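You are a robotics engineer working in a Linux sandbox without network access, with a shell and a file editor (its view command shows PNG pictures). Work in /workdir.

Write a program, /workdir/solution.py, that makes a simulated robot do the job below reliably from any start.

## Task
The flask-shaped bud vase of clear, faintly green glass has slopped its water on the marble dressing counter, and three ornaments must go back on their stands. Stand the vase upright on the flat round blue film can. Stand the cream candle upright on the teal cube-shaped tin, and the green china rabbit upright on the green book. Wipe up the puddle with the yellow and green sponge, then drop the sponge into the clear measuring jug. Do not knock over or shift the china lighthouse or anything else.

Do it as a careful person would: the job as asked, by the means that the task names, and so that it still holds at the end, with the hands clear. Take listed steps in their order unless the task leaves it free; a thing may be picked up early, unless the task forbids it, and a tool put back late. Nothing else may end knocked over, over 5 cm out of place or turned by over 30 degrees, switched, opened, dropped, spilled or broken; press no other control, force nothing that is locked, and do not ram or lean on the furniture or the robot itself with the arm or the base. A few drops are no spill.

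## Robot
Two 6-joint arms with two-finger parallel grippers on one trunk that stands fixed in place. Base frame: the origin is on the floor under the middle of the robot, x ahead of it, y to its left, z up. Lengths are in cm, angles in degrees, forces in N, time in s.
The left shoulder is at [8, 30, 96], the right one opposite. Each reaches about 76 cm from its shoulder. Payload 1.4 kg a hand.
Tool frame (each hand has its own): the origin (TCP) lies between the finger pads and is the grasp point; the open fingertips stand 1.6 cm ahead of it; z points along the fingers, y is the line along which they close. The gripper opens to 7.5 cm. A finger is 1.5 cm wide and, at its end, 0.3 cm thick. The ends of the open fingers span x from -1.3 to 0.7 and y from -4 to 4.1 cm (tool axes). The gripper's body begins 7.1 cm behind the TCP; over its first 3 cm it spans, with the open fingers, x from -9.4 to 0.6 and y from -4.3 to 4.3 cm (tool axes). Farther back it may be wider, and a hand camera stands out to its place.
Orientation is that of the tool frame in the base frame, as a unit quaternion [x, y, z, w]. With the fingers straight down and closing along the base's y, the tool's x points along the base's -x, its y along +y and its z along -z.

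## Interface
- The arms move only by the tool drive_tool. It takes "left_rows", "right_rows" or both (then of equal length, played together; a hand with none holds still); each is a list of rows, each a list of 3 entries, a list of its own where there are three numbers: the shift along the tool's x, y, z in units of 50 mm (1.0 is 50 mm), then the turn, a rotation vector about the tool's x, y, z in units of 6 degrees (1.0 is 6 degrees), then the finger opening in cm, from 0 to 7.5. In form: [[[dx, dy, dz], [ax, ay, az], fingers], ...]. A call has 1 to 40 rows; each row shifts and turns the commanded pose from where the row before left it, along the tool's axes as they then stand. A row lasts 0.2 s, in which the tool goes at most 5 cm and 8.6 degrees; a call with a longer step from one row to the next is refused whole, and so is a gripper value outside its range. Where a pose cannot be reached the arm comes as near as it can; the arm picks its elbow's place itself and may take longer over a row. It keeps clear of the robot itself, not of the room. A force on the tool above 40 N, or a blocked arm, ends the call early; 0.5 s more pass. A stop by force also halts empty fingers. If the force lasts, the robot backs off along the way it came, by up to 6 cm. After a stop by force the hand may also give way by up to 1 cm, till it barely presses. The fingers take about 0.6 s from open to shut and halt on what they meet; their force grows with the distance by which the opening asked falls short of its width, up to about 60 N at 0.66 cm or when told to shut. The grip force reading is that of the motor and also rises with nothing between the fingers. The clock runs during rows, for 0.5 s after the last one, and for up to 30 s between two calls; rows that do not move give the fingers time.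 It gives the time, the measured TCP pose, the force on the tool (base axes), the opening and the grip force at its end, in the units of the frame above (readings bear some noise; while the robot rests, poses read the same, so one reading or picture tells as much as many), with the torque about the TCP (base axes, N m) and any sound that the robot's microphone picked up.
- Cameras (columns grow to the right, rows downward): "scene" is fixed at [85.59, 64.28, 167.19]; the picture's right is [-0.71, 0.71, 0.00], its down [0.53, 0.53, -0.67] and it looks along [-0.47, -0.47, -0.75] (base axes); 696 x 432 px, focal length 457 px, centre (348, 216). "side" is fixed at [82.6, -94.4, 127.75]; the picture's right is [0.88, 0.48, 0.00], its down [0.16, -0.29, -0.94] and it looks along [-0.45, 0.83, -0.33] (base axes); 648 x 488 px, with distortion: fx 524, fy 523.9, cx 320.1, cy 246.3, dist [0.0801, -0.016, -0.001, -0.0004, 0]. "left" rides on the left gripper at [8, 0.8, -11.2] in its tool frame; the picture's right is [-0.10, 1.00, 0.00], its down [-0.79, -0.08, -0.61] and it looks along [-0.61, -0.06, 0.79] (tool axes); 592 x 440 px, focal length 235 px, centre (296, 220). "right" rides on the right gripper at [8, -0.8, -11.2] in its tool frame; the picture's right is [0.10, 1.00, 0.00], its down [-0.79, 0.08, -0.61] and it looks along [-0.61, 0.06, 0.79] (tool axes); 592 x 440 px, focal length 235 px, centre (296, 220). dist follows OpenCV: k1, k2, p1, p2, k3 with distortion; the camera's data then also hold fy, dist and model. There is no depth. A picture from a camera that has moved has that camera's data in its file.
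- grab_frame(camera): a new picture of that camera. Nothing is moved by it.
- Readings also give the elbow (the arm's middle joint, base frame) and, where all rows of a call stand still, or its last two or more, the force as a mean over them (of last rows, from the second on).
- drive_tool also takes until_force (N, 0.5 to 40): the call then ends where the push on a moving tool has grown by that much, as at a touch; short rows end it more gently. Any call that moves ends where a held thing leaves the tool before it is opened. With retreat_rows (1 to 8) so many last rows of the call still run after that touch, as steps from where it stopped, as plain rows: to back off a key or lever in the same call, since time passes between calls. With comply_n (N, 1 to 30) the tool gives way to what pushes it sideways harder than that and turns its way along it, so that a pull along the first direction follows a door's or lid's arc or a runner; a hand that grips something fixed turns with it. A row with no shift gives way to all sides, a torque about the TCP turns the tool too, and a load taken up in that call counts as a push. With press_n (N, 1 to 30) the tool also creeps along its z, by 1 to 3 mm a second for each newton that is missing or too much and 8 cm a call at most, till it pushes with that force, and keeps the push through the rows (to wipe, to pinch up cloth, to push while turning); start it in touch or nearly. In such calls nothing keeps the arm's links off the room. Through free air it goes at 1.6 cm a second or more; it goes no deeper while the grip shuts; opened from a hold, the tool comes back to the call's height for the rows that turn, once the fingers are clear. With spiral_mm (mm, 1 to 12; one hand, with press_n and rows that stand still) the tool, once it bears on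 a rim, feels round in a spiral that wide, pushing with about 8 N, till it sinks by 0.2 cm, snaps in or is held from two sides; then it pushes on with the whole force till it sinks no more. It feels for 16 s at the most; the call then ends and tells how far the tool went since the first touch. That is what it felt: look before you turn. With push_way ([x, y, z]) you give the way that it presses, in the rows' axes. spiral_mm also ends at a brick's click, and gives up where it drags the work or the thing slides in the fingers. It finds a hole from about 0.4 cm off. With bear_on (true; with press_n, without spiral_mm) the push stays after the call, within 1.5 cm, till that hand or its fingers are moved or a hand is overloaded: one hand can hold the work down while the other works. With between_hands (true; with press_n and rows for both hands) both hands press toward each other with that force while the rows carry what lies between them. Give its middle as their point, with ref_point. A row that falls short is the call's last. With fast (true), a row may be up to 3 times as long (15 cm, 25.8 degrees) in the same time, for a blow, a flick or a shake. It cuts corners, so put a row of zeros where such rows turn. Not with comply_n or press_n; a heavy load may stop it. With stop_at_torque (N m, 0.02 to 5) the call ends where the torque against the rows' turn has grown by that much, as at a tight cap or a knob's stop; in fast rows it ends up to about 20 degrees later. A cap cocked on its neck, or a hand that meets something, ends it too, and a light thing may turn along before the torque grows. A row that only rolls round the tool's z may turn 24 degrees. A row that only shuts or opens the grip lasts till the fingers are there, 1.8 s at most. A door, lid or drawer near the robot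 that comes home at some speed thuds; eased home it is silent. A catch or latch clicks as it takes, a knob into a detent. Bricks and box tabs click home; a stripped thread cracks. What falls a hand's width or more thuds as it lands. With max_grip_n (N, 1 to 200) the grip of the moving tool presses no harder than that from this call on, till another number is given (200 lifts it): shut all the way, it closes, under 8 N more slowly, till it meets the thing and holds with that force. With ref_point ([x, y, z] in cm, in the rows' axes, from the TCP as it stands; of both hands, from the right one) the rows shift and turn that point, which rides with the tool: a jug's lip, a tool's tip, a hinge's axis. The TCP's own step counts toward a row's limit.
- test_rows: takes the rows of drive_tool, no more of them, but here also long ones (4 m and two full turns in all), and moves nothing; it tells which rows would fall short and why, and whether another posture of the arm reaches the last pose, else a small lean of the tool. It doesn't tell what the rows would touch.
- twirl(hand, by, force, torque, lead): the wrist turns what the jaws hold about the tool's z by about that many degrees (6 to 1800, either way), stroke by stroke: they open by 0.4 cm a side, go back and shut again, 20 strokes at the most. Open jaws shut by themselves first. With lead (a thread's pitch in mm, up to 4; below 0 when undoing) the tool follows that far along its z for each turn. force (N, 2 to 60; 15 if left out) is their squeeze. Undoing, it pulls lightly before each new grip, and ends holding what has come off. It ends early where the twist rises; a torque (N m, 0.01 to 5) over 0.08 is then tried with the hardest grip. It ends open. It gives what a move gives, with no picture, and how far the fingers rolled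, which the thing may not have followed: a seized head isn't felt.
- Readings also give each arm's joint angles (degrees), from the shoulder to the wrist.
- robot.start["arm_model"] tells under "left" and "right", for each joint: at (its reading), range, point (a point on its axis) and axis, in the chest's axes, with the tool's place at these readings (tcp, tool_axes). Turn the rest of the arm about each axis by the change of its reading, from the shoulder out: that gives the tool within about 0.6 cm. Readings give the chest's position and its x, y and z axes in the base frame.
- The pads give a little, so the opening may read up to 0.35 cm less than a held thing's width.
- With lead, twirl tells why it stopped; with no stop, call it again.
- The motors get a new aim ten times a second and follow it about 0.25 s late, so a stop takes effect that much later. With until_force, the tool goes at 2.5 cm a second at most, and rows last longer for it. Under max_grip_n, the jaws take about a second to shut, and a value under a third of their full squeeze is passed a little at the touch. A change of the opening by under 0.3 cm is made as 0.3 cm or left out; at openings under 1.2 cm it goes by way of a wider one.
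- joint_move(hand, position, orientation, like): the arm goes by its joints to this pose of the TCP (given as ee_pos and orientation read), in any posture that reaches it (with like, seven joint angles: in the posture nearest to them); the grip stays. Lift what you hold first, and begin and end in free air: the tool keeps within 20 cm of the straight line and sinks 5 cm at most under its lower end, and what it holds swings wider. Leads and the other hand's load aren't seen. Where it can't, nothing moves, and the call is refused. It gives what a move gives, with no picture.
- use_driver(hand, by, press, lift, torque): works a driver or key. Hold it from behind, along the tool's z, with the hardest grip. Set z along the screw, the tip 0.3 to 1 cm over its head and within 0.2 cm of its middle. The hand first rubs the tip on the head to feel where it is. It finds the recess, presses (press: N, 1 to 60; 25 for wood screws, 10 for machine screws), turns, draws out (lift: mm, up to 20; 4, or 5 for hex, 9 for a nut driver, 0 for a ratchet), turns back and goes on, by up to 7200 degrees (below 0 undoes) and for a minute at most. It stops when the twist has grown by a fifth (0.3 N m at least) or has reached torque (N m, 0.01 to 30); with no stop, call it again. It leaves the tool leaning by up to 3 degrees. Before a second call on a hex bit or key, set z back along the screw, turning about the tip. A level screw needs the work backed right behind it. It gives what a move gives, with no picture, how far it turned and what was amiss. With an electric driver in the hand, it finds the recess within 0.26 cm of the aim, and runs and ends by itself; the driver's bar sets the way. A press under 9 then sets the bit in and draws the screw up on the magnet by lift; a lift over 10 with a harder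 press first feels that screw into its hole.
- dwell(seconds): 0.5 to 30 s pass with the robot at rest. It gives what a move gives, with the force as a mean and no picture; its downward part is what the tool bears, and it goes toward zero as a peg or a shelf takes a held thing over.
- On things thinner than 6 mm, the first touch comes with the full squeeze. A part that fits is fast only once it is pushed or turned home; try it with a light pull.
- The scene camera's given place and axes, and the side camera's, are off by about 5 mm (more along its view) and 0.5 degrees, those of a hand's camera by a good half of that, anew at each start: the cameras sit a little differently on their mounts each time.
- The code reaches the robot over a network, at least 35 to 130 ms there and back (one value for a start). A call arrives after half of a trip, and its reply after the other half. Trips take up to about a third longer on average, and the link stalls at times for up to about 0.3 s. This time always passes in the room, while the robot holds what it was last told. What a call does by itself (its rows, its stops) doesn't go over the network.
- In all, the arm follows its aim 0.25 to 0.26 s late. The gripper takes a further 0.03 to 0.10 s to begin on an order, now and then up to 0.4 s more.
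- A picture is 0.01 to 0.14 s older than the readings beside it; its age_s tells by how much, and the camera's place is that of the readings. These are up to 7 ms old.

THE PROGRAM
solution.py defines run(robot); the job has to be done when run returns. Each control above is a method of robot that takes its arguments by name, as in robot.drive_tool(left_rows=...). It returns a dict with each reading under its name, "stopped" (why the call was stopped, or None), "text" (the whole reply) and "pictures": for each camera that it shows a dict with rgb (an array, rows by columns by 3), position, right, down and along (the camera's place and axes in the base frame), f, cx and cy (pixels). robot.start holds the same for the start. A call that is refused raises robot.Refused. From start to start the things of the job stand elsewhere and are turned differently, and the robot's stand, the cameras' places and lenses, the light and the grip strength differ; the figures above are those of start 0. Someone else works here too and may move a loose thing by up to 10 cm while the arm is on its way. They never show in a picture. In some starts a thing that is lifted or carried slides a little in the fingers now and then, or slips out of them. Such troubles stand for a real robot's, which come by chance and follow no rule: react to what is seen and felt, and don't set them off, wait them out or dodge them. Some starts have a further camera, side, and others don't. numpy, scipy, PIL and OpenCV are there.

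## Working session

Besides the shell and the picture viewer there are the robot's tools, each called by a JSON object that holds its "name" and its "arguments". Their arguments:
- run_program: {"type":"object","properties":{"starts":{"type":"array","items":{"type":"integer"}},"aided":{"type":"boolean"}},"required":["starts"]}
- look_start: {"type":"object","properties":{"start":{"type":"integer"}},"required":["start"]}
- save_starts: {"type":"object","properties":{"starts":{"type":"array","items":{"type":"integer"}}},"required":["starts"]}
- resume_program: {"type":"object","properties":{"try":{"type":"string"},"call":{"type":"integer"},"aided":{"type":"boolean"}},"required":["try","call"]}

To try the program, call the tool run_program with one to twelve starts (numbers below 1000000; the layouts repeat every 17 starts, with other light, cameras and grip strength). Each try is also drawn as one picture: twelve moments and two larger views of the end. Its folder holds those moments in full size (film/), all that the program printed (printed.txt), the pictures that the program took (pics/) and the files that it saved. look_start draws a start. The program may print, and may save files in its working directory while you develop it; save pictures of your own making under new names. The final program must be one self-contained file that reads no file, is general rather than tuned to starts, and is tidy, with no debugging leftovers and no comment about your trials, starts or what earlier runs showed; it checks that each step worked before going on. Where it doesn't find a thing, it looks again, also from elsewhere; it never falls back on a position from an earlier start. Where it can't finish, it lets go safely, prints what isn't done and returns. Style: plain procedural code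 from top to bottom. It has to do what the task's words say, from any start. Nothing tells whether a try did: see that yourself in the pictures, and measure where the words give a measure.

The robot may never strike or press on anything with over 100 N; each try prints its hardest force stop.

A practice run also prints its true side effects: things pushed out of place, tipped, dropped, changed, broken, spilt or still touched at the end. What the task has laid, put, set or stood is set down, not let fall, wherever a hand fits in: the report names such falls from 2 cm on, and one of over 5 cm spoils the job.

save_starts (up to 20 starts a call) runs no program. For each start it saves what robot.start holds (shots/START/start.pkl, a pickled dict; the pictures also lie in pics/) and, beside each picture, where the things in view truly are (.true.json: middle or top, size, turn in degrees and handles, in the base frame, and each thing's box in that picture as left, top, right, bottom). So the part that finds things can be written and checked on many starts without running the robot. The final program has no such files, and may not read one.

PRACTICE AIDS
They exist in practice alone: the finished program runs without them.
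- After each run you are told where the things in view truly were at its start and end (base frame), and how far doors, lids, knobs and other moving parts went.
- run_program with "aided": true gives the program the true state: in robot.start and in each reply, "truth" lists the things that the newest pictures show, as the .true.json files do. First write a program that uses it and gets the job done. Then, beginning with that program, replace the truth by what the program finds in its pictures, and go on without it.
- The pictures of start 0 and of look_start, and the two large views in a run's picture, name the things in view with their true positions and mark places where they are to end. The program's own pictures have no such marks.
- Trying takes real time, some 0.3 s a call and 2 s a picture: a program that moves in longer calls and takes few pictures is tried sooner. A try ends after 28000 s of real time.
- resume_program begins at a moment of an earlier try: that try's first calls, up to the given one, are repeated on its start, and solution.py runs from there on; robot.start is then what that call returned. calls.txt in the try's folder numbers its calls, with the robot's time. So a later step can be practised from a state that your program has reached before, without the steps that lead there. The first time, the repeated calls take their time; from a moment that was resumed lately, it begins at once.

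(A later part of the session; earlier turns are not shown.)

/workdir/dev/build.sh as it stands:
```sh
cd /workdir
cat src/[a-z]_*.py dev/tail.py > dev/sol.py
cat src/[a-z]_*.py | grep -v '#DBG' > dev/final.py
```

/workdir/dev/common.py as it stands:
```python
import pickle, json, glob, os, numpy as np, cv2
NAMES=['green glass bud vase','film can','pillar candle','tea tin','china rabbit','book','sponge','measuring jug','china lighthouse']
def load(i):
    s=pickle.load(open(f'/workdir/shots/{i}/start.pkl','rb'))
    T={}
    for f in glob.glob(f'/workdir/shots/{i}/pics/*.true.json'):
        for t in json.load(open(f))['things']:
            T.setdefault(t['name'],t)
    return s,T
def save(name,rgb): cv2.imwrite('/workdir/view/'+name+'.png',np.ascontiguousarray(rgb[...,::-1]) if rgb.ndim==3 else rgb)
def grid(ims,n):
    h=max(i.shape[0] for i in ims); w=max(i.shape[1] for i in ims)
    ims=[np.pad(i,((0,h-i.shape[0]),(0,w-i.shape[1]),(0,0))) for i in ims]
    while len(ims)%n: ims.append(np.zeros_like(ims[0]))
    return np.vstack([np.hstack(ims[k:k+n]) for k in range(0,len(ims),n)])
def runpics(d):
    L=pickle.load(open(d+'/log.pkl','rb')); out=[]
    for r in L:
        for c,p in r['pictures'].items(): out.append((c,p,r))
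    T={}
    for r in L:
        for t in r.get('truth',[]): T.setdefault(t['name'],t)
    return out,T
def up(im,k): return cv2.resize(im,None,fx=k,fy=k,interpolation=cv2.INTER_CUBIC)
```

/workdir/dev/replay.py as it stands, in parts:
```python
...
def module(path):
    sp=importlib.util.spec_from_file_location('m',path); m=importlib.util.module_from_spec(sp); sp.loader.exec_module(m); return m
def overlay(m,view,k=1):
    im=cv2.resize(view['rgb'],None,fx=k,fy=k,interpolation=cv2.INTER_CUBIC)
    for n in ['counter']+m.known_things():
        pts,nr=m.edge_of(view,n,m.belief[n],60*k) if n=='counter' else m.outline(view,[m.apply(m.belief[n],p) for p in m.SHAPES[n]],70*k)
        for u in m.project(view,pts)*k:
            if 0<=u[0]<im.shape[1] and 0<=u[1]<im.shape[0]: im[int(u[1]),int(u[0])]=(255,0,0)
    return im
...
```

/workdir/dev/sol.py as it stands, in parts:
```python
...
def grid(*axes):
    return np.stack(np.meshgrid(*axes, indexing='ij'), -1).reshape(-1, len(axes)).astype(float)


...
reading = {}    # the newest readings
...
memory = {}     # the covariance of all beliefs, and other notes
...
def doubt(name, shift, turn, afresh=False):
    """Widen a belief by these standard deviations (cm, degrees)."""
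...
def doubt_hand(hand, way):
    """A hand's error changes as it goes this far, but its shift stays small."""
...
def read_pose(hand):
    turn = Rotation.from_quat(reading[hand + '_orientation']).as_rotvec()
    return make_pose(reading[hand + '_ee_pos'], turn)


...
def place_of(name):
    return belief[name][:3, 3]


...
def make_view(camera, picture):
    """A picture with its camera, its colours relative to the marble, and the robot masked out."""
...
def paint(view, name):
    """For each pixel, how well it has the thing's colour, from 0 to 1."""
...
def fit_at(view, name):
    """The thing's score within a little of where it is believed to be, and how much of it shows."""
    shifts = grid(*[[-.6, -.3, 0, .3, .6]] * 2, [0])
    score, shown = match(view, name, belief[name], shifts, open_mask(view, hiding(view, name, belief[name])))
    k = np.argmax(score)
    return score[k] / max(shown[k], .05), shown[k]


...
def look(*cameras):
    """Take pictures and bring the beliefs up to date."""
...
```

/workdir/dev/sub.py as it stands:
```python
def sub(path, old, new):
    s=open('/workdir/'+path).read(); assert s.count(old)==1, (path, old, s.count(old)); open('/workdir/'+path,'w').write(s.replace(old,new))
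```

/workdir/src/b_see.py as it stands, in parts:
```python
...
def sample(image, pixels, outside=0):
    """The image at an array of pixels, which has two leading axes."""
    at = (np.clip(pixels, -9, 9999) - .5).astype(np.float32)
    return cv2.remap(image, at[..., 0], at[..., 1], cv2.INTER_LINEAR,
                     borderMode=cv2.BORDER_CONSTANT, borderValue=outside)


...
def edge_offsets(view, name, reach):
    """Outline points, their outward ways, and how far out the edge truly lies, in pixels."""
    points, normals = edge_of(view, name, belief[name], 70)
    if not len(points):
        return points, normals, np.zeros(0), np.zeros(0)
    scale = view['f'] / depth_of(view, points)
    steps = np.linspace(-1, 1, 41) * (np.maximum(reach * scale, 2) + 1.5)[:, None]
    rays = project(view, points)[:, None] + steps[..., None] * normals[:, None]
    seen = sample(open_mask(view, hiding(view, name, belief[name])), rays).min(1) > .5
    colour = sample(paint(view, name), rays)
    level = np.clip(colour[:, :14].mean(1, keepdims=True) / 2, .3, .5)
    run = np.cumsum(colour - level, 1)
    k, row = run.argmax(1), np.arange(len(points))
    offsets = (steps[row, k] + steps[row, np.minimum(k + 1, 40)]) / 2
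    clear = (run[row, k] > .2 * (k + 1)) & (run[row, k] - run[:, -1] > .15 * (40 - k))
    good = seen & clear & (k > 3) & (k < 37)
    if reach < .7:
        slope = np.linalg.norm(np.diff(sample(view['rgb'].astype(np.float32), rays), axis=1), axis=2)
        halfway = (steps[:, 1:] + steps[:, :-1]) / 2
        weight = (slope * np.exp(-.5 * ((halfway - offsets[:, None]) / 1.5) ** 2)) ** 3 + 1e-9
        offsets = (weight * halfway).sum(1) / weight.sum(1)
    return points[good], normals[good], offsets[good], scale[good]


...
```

```bash
cd /workdir/dev; cat > bench_show.py <<'E'
"""bench_show.py RUN thing [nth] MODULE..: hand views, overlays and paint along a recorded approach"""
from replay import *
run,want,nth=sys.argv[1:4]; ims=[]
log=pickle.load(open(f'/workdir/runs/{run}/log.pkl','rb'))
for path in sys.argv[4:]:
    m=module(path); m.note=lambda *a:None; m.report=lambda v:None
    k,name,hand,st,T=[p for p in pickle.load(open(f'bench/{run}.pkl','rb')) if p[1]==want][int(nth)]
    for s in st: getattr(m,s).clear(); getattr(m,s).update(st[s])
    m.memory['sights']={n:{} for n in m.SHAPES}; row=[]
    while k<len(log):
        n,a,r=log[k]
        if n=='drive_tool':
            if 'max_grip_n' in a: break
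            p=m.read_pose(hand); m.reading.update(r); m.doubt_hand(hand,np.linalg.norm(m.read_pose(hand)[:3,3]-p[:3,3])); k+=1
        else:
            pics={}
            while log[k][0]=='grab_frame' and log[k][1]['camera'] not in pics: c=log[k][1]['camera']; pics[c]=log[k][2]['pictures'][c]; k+=1
            m.grab=lambda cams:[m.make_view(c,pics[c]) for c in cams]
            m.doubt(name,(.3,.3,0),0); v=m.look(*pics)[0]
            print(path[-10:],k,m.memory['white'][hand].round(2),'score %.2f'%m.fit_at(v,name)[0],m.place_of(name).round(1))
            pt=(np.dstack([m.paint(v,name)]*3)*255).astype(np.uint8)
            row.append(np.vstack([overlay(m,v)[:340,150:450],pt[:340,150:450]]))
    ims+=[cv2.resize(x,None,fx=.7,fy=.7,interpolation=cv2.INTER_AREA) for x in (row+[row[-1]*0]*6)[:6]]
C.save('a',C.grid(ims,6))
E
python bench_show.py 012_start67 candle 0 /workdir/dev/sol_old.py /workdir/dev/sol.py;  python bench_show.py 012_start67 candle 1 /workdir/dev/sol_old.py /workdir/dev/sol.py
```

```text
sol_old.py 54 [ 0.09 -0.08  5.4 ] score 0.91 [ 44.3 -24.2  81. ]
sol_old.py 58 [ 0.09 -0.08  5.39] score 0.87 [ 44.1 -24.1  81. ]
sol_old.py 61 [ 0.09 -0.08  5.38] score 0.68 [ 43.9 -24.1  81. ]
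sol_old.py 63 [ 0.09 -0.08  5.41] score 0.63 [ 44. -24.  81.]
dev/sol.py 54 [ 0.09 -0.08  5.4 ] score 0.91 [ 44.3 -24.2  81. ]
dev/sol.py 58 [ 0.09 -0.08  5.39] score 0.87 [ 44.1 -24.1  81. ]
dev/sol.py 61 [ 0.09 -0.08  5.38] score 0.68 [ 43.9 -24.1  81. ]
dev/sol.py 63 [ 0.09 -0.08  5.41] score 0.63 [ 44. -24.  81.]
sol_old.py 80 [ 0.09 -0.08  5.36] score 0.87 [ 45.9 -23.3  81. ]
sol_old.py 82 [ 0.09 -0.08  5.47] score 0.90 [ 45.8 -23.3  81. ]
sol_old.py 86 [ 0.09 -0.08  5.35] score 0.78 [ 45.8 -23.2  81. ]
sol_old.py 89 [ 0.09 -0.08  5.41] score 0.64 [ 45.8 -23.2  81. ]
dev/sol.py 80 [ 0.09 -0.08  5.36] score 0.87 [ 45.9 -23.3  81. ]
dev/sol.py 82 [ 0.09 -0.08  5.47] score 0.87 [ 45.8 -23.3  81. ]
dev/sol.py 86 [ 0.09 -0.08  5.35] score 0.78 [ 45.8 -23.2  81. ]
dev/sol.py 89 [ 0.09 -0.08  5.41] score 0.54 [ 44.5 -23.1  81. ]
```

View /workdir/view/a.png

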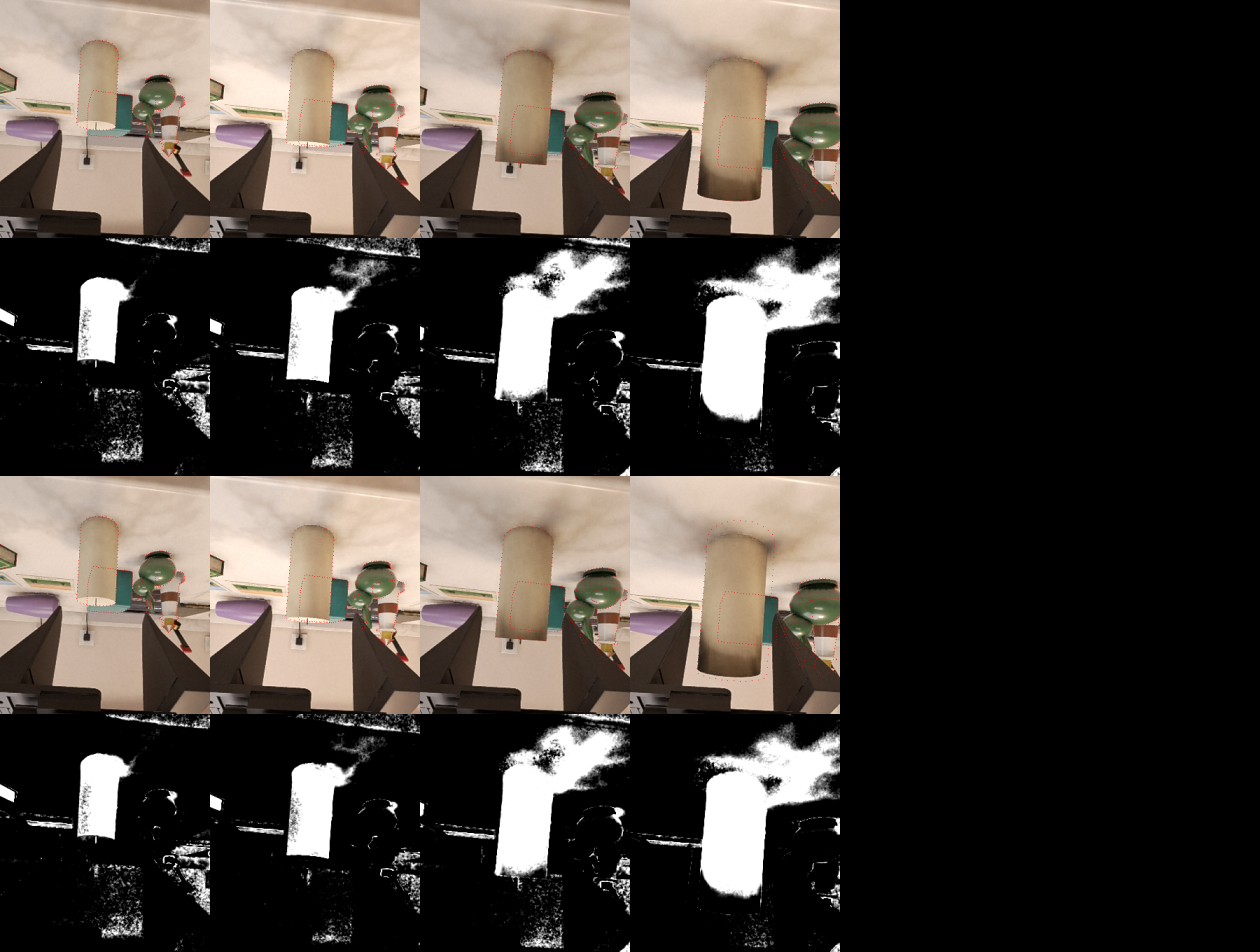

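```bash
cd /workdir/dev; python - <<'E'
from sub import sub
sub('src/b_see.py','''    good = seen & clear & (k > 3) & (k < 37)
''','''    astride = rays[row, k][:, None] + [[-2.5], [2.5]] * normals[:, None]
    step = np.diff(sample(view['colour'], astride), axis=1)[:, 0] * [2, 2, 1]
    good = seen & clear & (k > 3) & (k < 37) & (np.linalg.norm(step, axis=1) > .08)    # shadows have no sharp edge
''')
E
sh build.sh; cd /workdir/dev; python bench.py /workdir/dev/sol.py; sed 's/axis=1) > .08)/axis=1) > .12)/' sol.py > sol_b.py; python bench.py /workdir/dev/sol_b.py
```

```text
vase 38 along mean 0.10 rms 0.50 across rms 0.17 score med 0.81 min 0.58 [('016_100005', 2.4, -0.7), ('017_320020', 1.2, -0.1)]
candle 33 along mean -0.13 rms 0.23 across rms 0.19 score med 0.63 min -0.24 []
rabbit 33 along mean 0.09 rms 0.30 across rms 0.23 score med 0.76 min 0.56 []
sponge 31 along mean -0.52 rms 0.56 across rms 0.35 score med 0.99 min 0.65 [('016_100005', -0.9, -0.2), ('016_480035', -0.9, 0.1)]
vase 38 along mean 0.13 rms 0.49 across rms 0.17 score med 0.80 min 0.58 [('016_100005', 2.4, -0.7)]
candle 33 along mean -0.13 rms 0.23 across rms 0.19 score med 0.63 min -0.24 []
rabbit 33 along mean 0.09 rms 0.30 across rms 0.23 score med 0.76 min 0.56 []
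sponge 31 along mean -0.52 rms 0.56 across rms 0.35 score med 0.99 min 0.65 [('016_100005', -0.9, -0.2), ('016_480035', -0.9, 0.1)]
```

```bash
cd /workdir/dev; python - <<'E'
from sub import sub
sub('src/b_see.py','axis=1) > .08)','axis=1) > .1)')
E
sh build.sh; cd /workdir/dev; python -m pyflakes final.py 2>&1 | head; python -c "import ast;ast.parse(open('final.py').read())"; wc -l final.py; grep -n 'note(\|tell(\|report(\|tell_plan' final.py; awk 'length>120' final.py
```

```text
python3.13: No module named pyflakes
1526 final.py
```

```bash
cd /workdir; ls; wc -l src/*.py dev/final.py solution.py
```

```text
dev
pics
runs
shots
solution.py
src
start0
view
   137 src/a_shapes.py
   685 src/b_see.py
   253 src/c_move.py
   484 src/d_job.py
  1526 dev/final.py
  1618 solution.py
  4703 total
```

```bash
cd /workdir; sed -n 1,420p dev/final.py
```

```text
"""Stand three ornaments on their stands, wipe up the puddle, drop the sponge in the jug.

Lengths are in cm. A pose is a 4 x 4 matrix; a thing's own origin is the middle of its foot.
The things are found by fitting the outlines of their known shapes to the pictures. The same
fit tells where each camera truly is, and so how far a hand lies from where its motors say.
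"""
import cv2
import numpy as np
from scipy.spatial.transform import Rotation

# ---------------------------------------------------------------- geometry

SIDE = {'left': 1, 'right': -1}
UP = np.array([0., 0., 1.])


def make_pose(place=(0, 0, 0), turn=(0, 0, 0)):
    pose = np.eye(4)
    pose[:3, :3] = Rotation.from_rotvec(turn).as_matrix()
    pose[:3, 3] = place
    return pose


def tool_pose(place, heading, tilt):
    """Fingers tilted from straight down toward the heading, closing on a level line."""
    pose = make_pose(place)
    pose[:3, :3] = Rotation.from_euler('ZY', [heading, 180 - tilt], degrees=True).as_matrix()
    return pose


def shifted(pose, by):
    moved = pose + np.zeros(np.shape(by)[:-1] + (1, 1))
    moved[..., :3, 3] += by
    return moved


def apply(pose, points):
    return np.asarray(points, float) @ pose[:3, :3].T + pose[:3, 3]


def turn_between(a, b):
    """The rotation vector from pose a to pose b, in a's axes."""
    return Rotation.from_matrix(a[:3, :3].T @ b[:3, :3]).as_rotvec()


def between(a, b, step=2.0, turn_step=5.0):
    """Poses on the straight way from a (left out) to b."""
    shift, turn = b[:3, 3] - a[:3, 3], turn_between(a, b)
    n = int(max(1, np.ceil(np.linalg.norm(shift) / step),
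                np.ceil(np.degrees(np.linalg.norm(turn)) / turn_step)))
    return [shifted(a @ make_pose(turn=turn * k / n), shift * k / n) for k in range(1, n + 1)]


def grid(*axes):
    return np.stack(np.meshgrid(*axes, indexing='ij'), -1).reshape(-1, len(axes)).astype(float)


def ring(z, radius, n=28):
    angle = np.arange(n) * 2 * np.pi / n
    return np.c_[radius * np.cos(angle), radius * np.sin(angle), np.full(n, z)]


def lathe(*profile):
    """A round body through the (height, radius) pairs, as convex parts."""
    return [np.vstack([ring(*a), ring(*b)]) for a, b in zip(profile, profile[1:])]


def egg(middle, radii):
    rings = [ring(np.sin(t), np.cos(t), 18) for t in np.radians(np.arange(-80, 81, 20))]
    return [np.vstack(rings) * radii + middle]


def block(size, rounding):
    corners, half = grid([-1, 1], [-1, 1], [-1, 1]), np.array(size) / 2
    ways = grid([0, 1], [0, 1], [0, 1])[1:]
    return [np.vstack([corners * (half - rounding * (1 - w / np.linalg.norm(w))) for w in ways])
            + [0, 0, half[2]]]


# ---------------------------------------------------------------- the things of the job

STAND_OF = {'vase': 'can', 'candle': 'tin', 'rabbit': 'book'}
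LOOSE = (*STAND_OF, 'sponge')     # what the hands carry
COUNTER_Z = 81.0
COUNTER_THICKNESS = 3.0
SHAPES = {
    'book': block((12.5, 18, 2.5), .05),
    'can': lathe((0, 6.45), (1.9, 6.52)),
    'tin': block((8.95, 8.95, 8), .55),
    'sponge': block((9, 6, 3.2), .35),
    'rabbit': (lathe((0, 2.2), (.4, 2.2)) + egg((0, 0, 2.7), (2.9, 2.35, 2.5))
               + egg((1.8, 0, 6), (1.8, 1.5, 1.6))
               + egg((1.4, .7, 8.4), (.4, .4, 1.7)) + egg((1.4, -.7, 8.4), (.4, .4, 1.7))),
    'vase': lathe((0, 2.5), (3, 3.3), (8.5, 1.35), (13, 2)),
    'candle': lathe((0, 2.6), (10, 2.6)),
    'lighthouse': lathe((0, 3), (1.2, 3), (1.3, 2.1), (9.2, 1.4), (9.6, 2), (9.7, 1),
                        (11.2, 1.4), (12.7, .1)),
    'jug': lathe((0, 5), (14.5, 5.9)),
}
HEIGHT = {name: np.vstack(parts)[:, 2].max() for name, parts in SHAPES.items()}
GIRTH = {name: np.abs(np.vstack(parts)[:, :2]).max(0).min() for name, parts in SHAPES.items()}
# The book is known by its cover, and the white lighthouse by its brown band, lamp and roof.
BAND = (4.2, 1.85), (5.6, 1.7)
PAINTED = dict(SHAPES, book=[block((12.5, 18, .25), .05)[0] + [0, 0, 2.25]],
               lighthouse=lathe(*BAND) + lathe((9.7, 1), (11.1, 1), (11.2, 1.4), (12.7, .1)))
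GREEN = ('book', 'sponge', 'rabbit', 'vase')
GLASS = ('vase', 'jug')
PALE = ('vase', 'jug', 'candle')    # they vanish where a picture is overexposed
# The turn, in degrees, after which a thing looks the same again.
PERIOD = {'book': 180, 'tin': 90, 'sponge': 180, 'rabbit': 360}
# Colours, with the marble as white: ranges of hue, of saturation and of log brightness.
PAINTS = {
    'book': [((190, 262), (.13, 2), (-2.5, -.25))],
    'can': [((75, 140), (.12, 2), (-2.5, 0))],
    'tin': [((160, 197), (.14, 2), (-2.5, 0)), ((160, 210), (.14, 2), (-2.5, -.75))],
    'sponge': [((200, 296), (.3, 3), (-2.5, 0))],
    'rabbit': [((195, 280), (.08, 2), (-3, -.55))],
    'vase': [((200, 268), (.07, .6), (-1.1, .3))],
    'candle': [((268, 309), (.045, .36), (-.85, .3))],
    'lighthouse': [((275, 340), (.22, 2), (-1.8, -.1))],
}

OPEN = 7.5
# An open finger's outline as its own camera sees it, in the tool frame, from its inner face.
FINGER_EDGE = np.array([[-5.44, 0, -5.5], [-1.13, 0, .8], [-.24, 0, 1.6], [.41, .03, 1.6], [.5, .3, 1.6],
                        [.6, .66, -1], [.6, 1.23, -2.5], [.6, 1.88, -4]])


def hand_parts(opening):
    """The fingers, the gripper's body and its barrel, as convex parts in the tool frame."""
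    root = [[.7, 0, 0], [.6, 0, -6.8], [.6, 1.9, -6.4], [-1.5, 2.7, -6.8], [-5.5, 2.7, -6.8], [-8, 0, -6.8]]
    finger = np.vstack([FINGER_EDGE, root]) + [0, opening / 2, 0]
    body = grid([-9.4, .8], [-4.3, 4.3], [-10.1, -6.6])
    barrel = lathe((-19, 2.9), (-10, 2.9))[0] - [4.4, 0, 0]
    return [finger, finger * [1, -1, 1], body, barrel]


# ---------------------------------------------------------------- what is known

robot = None
reading = {}    # the newest readings
belief = {}     # poses of the things and the counter, and each camera's error
mount = {}      # how far a hand camera sits off its nominal place, in the tool frame
holding = {}    # hand: (thing, its pose in the tool frame)
memory = {}     # the covariance of all beliefs, and other notes
SLOT = {name: slice(6 * k, 6 * k + 6) for k, name in
        enumerate(['scene', 'side', 'left', 'right', 'counter', *SHAPES])}


def doubt(name, shift, turn, afresh=False):
    """Widen a belief by these standard deviations (cm, degrees)."""
    cover, slot = memory['cover'], SLOT[name]
    if afresh:
        cover[slot, :] = cover[:, slot] = 0
    spread = np.r_[np.broadcast_to(shift, 3), np.radians(np.broadcast_to(turn, 3))]
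    cover[slot, slot] += np.diag(spread ** 2 + 1e-9)


def doubt_hand(hand, way):
    """A hand's error changes as it goes this far, but its shift stays small."""
    shift, first = min(.04 + .015 * way, .5), SLOT[hand].start
    kept = np.sqrt(1 - (shift / .8) ** 2)
    belief[hand][:3, 3] *= kept
    memory['cover'][first:first + 3] *= kept
    memory['cover'][:, first:first + 3] *= kept
    doubt(hand, shift, min(.15 + .04 * way, 1.5))


def begin(the_robot):
    global robot
    robot = the_robot
    for store in (reading, belief, mount, holding, memory):
        store.clear()
    reading.update(robot.start)
    memory.update(cover=np.eye(6 * len(SLOT)), white={}, usual={}, sights={}, lost=set(), wet=[],
                  opening=dict.fromkeys(SIDE, OPEN))
    for camera in ('scene', 'side', 'left', 'right'):
        belief[camera] = np.eye(4)
        doubt(camera, .6, 4 if camera in SIDE else .5, afresh=True)


def read_pose(hand):
    turn = Rotation.from_quat(reading[hand + '_orientation']).as_rotvec()
    return make_pose(reading[hand + '_ee_pos'], turn)


def true_pose(hand):
    return read_pose(hand) @ belief[hand]


def place_of(name):
    return belief[name][:3, 3]


def middle_of(name):
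    return apply(belief[name], [0, 0, HEIGHT[name] / 2])


def top_of(name):
    return apply(belief[name], UP * HEIGHT[name])


def known_things():
    return [name for name in SHAPES if name in belief]


# ---------------------------------------------------------------- pictures

def project(view, points):
    local = (points - view['eye'][:3, 3]) @ view['eye'][:3, :3]
    depth = np.maximum(local[..., 2], .01)
    x, y = local[..., 0] / depth, local[..., 1] / depth
    if 'dist' in view:
        k1, k2, p1, p2, k3 = view['dist']
        r2 = np.minimum(x * x + y * y, 1.5)
        gain = 1 + r2 * (k1 + r2 * (k2 + r2 * k3))
        x, y = (x * gain + 2 * p1 * x * y + p2 * (r2 + 2 * x * x),
                y * gain + 2 * p2 * x * y + p1 * (r2 + 2 * y * y))
    return np.stack([view['cx'] + view['f'] * x, view['cy'] + view.get('fy', view['f']) * y], -1)


def depth_of(view, points):
    return (points - view['eye'][:3, 3]) @ view['eye'][:3, 2]


def sample(image, pixels, outside=0):
    """The image at an array of pixels, which has two leading axes."""
    at = (np.clip(pixels, -9, 9999) - .5).astype(np.float32)
    return cv2.remap(image, at[..., 0], at[..., 1], cv2.INTER_LINEAR,
                     borderMode=cv2.BORDER_CONSTANT, borderValue=outside)


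def silhouette(view, parts, grow=0):
    mask = np.zeros(view['rgb'].shape[:2], np.uint8)
    for part in parts:
        part = part[depth_of(view, part) > .3]
        if len(part) > 2:
            hull = cv2.convexHull(np.clip(project(view, part) - .5, -2e4, 2e4).astype(np.float32))
            cv2.fillConvexPoly(mask, np.round(hull * 8).astype(np.int32), 1, 8, 3)
    return cv2.dilate(mask, np.ones((2 * grow + 1,) * 2, np.uint8))


def outline(view, parts, count):
    """About so many points on the outline of the parts, and their outward ways in the picture."""
    if min(depth_of(view, part).min() for part in parts) < 1:
        return np.zeros((0, 3)), np.zeros((0, 2))
    pixels = [project(view, part).astype(np.float32) for part in parts]
    step = max(1.5, cv2.arcLength(cv2.convexHull(np.vstack(pixels)), True) / count)
    hulls = [cv2.convexHull(p, returnPoints=False)[:, 0] for p in pixels]
    points, normals = [], []
    for part, flat, hull in zip(parts, pixels, hulls):
        loop = np.r_[hull, hull[0]]
        sides = np.diff(flat[loop], axis=0)
        lengths = np.hypot(*sides.T) + 1e-9
        run = np.r_[0, np.cumsum(lengths)]
        at = np.arange(step / 2, run[-1], step)
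        k = np.searchsorted(run[:-1], at) - 1
        share = ((at - run[k]) / lengths[k])[:, None]
        points.append(part[loop[k]] * (1 - share) + part[loop[k + 1]] * share)
        normals.append(sides[k, ::-1] * [1, -1] / lengths[k, None])
    points, normals = np.vstack(points), np.vstack(normals)
    beside = project(view, points) + normals
    keep = np.ones(len(points), bool)
    for flat, hull in zip(pixels, hulls):
        corners = flat[hull]
        outward = (np.roll(corners, -1, 0) - corners)[:, ::-1] * [1, -1]
        keep &= (beside @ outward.T - (corners * outward).sum(1)).max(1) > 0
    return points[keep], normals[keep]


def aim(view):
    """Set the view's camera to where it is now believed to have been."""
    view['pivot'] = view['read'] @ belief[view['camera']]
    view['eye'] = view['pivot'] @ view['seat']


def robot_mask(view):
    parts = []
    for hand in SIDE:
        tool = true_pose(hand)
        parts += [apply(tool, part) for part in hand_parts(reading[hand + '_width'])]
        if hand != view['camera']:
            joints = [apply(tool, [8, 0, -11.5]), apply(tool, [-8, 0, -16]), apply(tool, [-4.4, 0, -24]),
                      reading[hand + '_elbow'], [8, 30 * SIDE[hand], 96]]
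            parts += [np.vstack(egg(a, r) + egg(b, 4.5)) for a, b, r in zip(joints, joints[1:], (2, 5, 4.5, 4.5))]
    mask = silhouette(view, parts, 4)
    if view['camera'] in SIDE:
        mask[int(view['cy'] + .55 * view['f']):] = 1
    return mask


def brighter_half(colours):
    return colours[colours[:, 2] >= np.median(colours[:, 2])]


def make_view(camera, picture):
    """A picture with its camera, its colours relative to the marble, and the robot masked out."""
    eye = make_pose(picture['position'])
    eye[:3, :3] = np.c_[picture['right'], picture['down'], picture['along']]
    view = dict(picture, camera=camera, read=eye, seat=np.eye(4), paint={})
    if camera in SIDE:
        view['read'] = read_pose(camera)
        view['seat'] = shifted(np.linalg.inv(view['read']) @ eye, mount.get(camera, np.zeros(3)))
    aim(view)
    view['robot'] = robot_mask(view)
    smooth = cv2.blur(picture['rgb'], (3, 3))
    view['exposed'] = (smooth.min(2) < 246).astype(np.float32)
    unclipped = ((smooth.max(2) < 250) | (smooth.min(2) < 190)).astype(np.float32)
    log = np.log(cv2.GaussianBlur(picture['rgb'].astype(np.float32), (0, 0), .6) + 6)
    colour = np.dstack([log[..., 0] - log[..., 1], log[..., 2] - log[..., 1], log.mean(2)])
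    front = place_of('counter')[0] if 'counter' in belief else 42
    top = grid(np.arange(2, 24) + front, np.arange(-60, 61), [COUNTER_Z])
    pixels = project(view, top[depth_of(view, top) > 2])[None]
    bare = sample(open_mask(view, known_things()), pixels) > .9 if pixels.size else np.zeros(0)
    if bare.sum() > 60:
        marble, true = sample(colour, pixels)[bare], sample(unclipped, pixels)[bare] > .99
        white = np.median(brighter_half(marble), 0)
        white[2] += .55 * (1 - sample(view['exposed'], pixels)[bare].mean())    # brighter than a picture can show
        if true.sum() > 20:
            white[:2] = np.median(brighter_half(marble[true]), 0)[:2]
        memory['white'][camera] = white
    colour -= memory['white'].get(camera, np.percentile(colour, 80, axis=(0, 1)))
    colour[..., :2] *= unclipped[..., None]
    view['colour'] = colour
    return view


def paint(view, name):
    """For each pixel, how well it has the thing's colour, from 0 to 1."""
    if name not in view['paint']:
        red, blue, light = view['colour'].transpose(2, 0, 1)
        hue, saturation = np.degrees(np.arctan2(blue, red)) % 360, np.hypot(red, blue)
        if name == 'counter':
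            match = np.clip(2 - saturation / .08, 0, 1) * np.clip((light + .75) / .2, 0, 1)
        else:
            match = np.zeros_like(hue)
            for ranges in PAINTS[name]:
                softness = (12, .6 * ranges[1][0], .2)
                fits = [np.clip(np.minimum(value - low, high - value) / soft + .5, 0, 1) for
                        value, (low, high), soft in zip((hue, saturation, light), ranges, softness)]
                match = np.maximum(match, np.prod(fits, 0))
        view['paint'][name] = match.astype(np.float32)
    return view['paint'][name]


def hiding(view, name, pose):
    """The other things that may hide this one in the view, or that it can't be told from."""
    eye, others = view['eye'][:2, 3], []
    for other in known_things():
        rise = place_of(other)[2] - pose[2, 3]
        nearer = np.linalg.norm(place_of(other)[:2] - eye) < np.linalg.norm(pose[:2, 3] - eye)
        in_front = name == 'counter' or rise > 1 or nearer and rise + HEIGHT[other] > 1 and other != 'book'
        alike = name in GLASS and other not in GLASS or name in GREEN and other in GREEN
        if other != name and (in_front or alike):
            others.append(other)
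    return others


def open_mask(view, others):
    parts = [apply(belief[other], part) for other in others for part in SHAPES[other]]
    return 1 - np.maximum(silhouette(view, parts, 1), view['robot']).astype(np.float32)


# ---------------------------------------------------------------- finding things

def edge_of(view, name, pose, count):
    """Points on the outline of a thing, or on the counter's front edge, and their outward ways."""
    if name != 'counter':
        points, normals = outline(view, [apply(pose, part) for part in PAINTED[name]], count)
        eye, local = (apply(np.linalg.inv(pose), p) for p in (view['eye'][:3, 3], points))
        sure = np.ones(len(points), bool)
        if name == 'book' and abs(eye[0]) > GIRTH[name]:    # the side that shows may be the green spine
            sure = local[:, 0] * np.sign(eye[0]) < GIRTH[name] - .2
        if name == 'candle' and eye[2] > HEIGHT[name]:      # the top looks as white as the marble
            sure = local[:, 2] < HEIGHT[name] - .01
        if name == 'lighthouse':                            # the tower stands on the band's upper face
            behind = np.abs(local[:, 2] - BAND[1][0]) < .01
            points[behind] = apply(pose, local[behind] * [-1, -1, 1])
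        return points[sure], normals[sure]
    drop = COUNTER_THICKNESS if view['eye'][0, 3] < pose[0, 3] else 0
    points = apply(pose, grid([0], np.linspace(-70, 70, 2 * count), [-drop]))
    points = points[depth_of(view, points) > 4]
    along = project(view, points + pose[:3, 1]) - project(view, points)
    return points, along[:, ::-1] * [1, -1] / np.linalg.norm(along, axis=1, keepdims=True)


def match(view, name, pose, shifts, visible, gap=.5):
    """How well the thing fits the picture at each shift of the pose, and how much of it shows.

    Its colour should lie just inside its outline and in its core, and not just outside.
    """
    points, normals = edge_of(view, name, pose, 48)
    count = len(points)
    if count < 8:
        return np.zeros(len(shifts)), np.zeros(len(shifts))
    across = normals @ view['eye'][:3, :2].T
    across *= np.maximum(gap, 1.2 * depth_of(view, points) / view['f'])[:, None]
    core = points - (3 if name == 'counter' else 1) * across
    if name not in ('counter', 'jug', 'lighthouse'):
        core = apply(pose, np.vstack([(p[::max(1, len(p) // 7)] + p.mean(0)) / 2 for p in PAINTED[name]]))
    pixels = project(view, np.vstack([points - across, points + across, core]) + shifts[:, None])
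    seen = sample(visible, pixels) * (sample(view['exposed'], pixels) if name in PALE else 1)
    seen = np.split(seen, [count, 2 * count], 1)
    if name == 'jug':
        return glass_match(view, pixels[:, :count], pixels[:, count:2 * count], seen[0] * seen[1])
    inner, outer, core = np.split(sample(paint(view, name), pixels), [count, 2 * count], 1)
    score = (.6 * (seen[0] * (1.5 * inner - .5)).mean(1) + .4 * (seen[2] * (1.5 * core - .5)).mean(1)
             - (seen[1] * outer).mean(1))
    return score, .6 * seen[0].mean(1) + .4 * seen[2].mean(1)


def glass_match(view, inner, outer, seen):
    """Clear glass shows as a slight dimming of whatever lies behind it."""
    change = sample(view['colour'], inner) - sample(view['colour'], outer)
    dimming, tint = -change[..., 2], np.hypot(change[..., 0], change[..., 1])
    fits = np.clip(dimming / .06, -.5, 1) * np.clip((.45 - np.abs(dimming)) / .15, 0, 1)
    fits = fits * np.clip((.12 - tint) / .05, 0, 1)
    return (seen * fits).mean(1), seen.mean(1)
```

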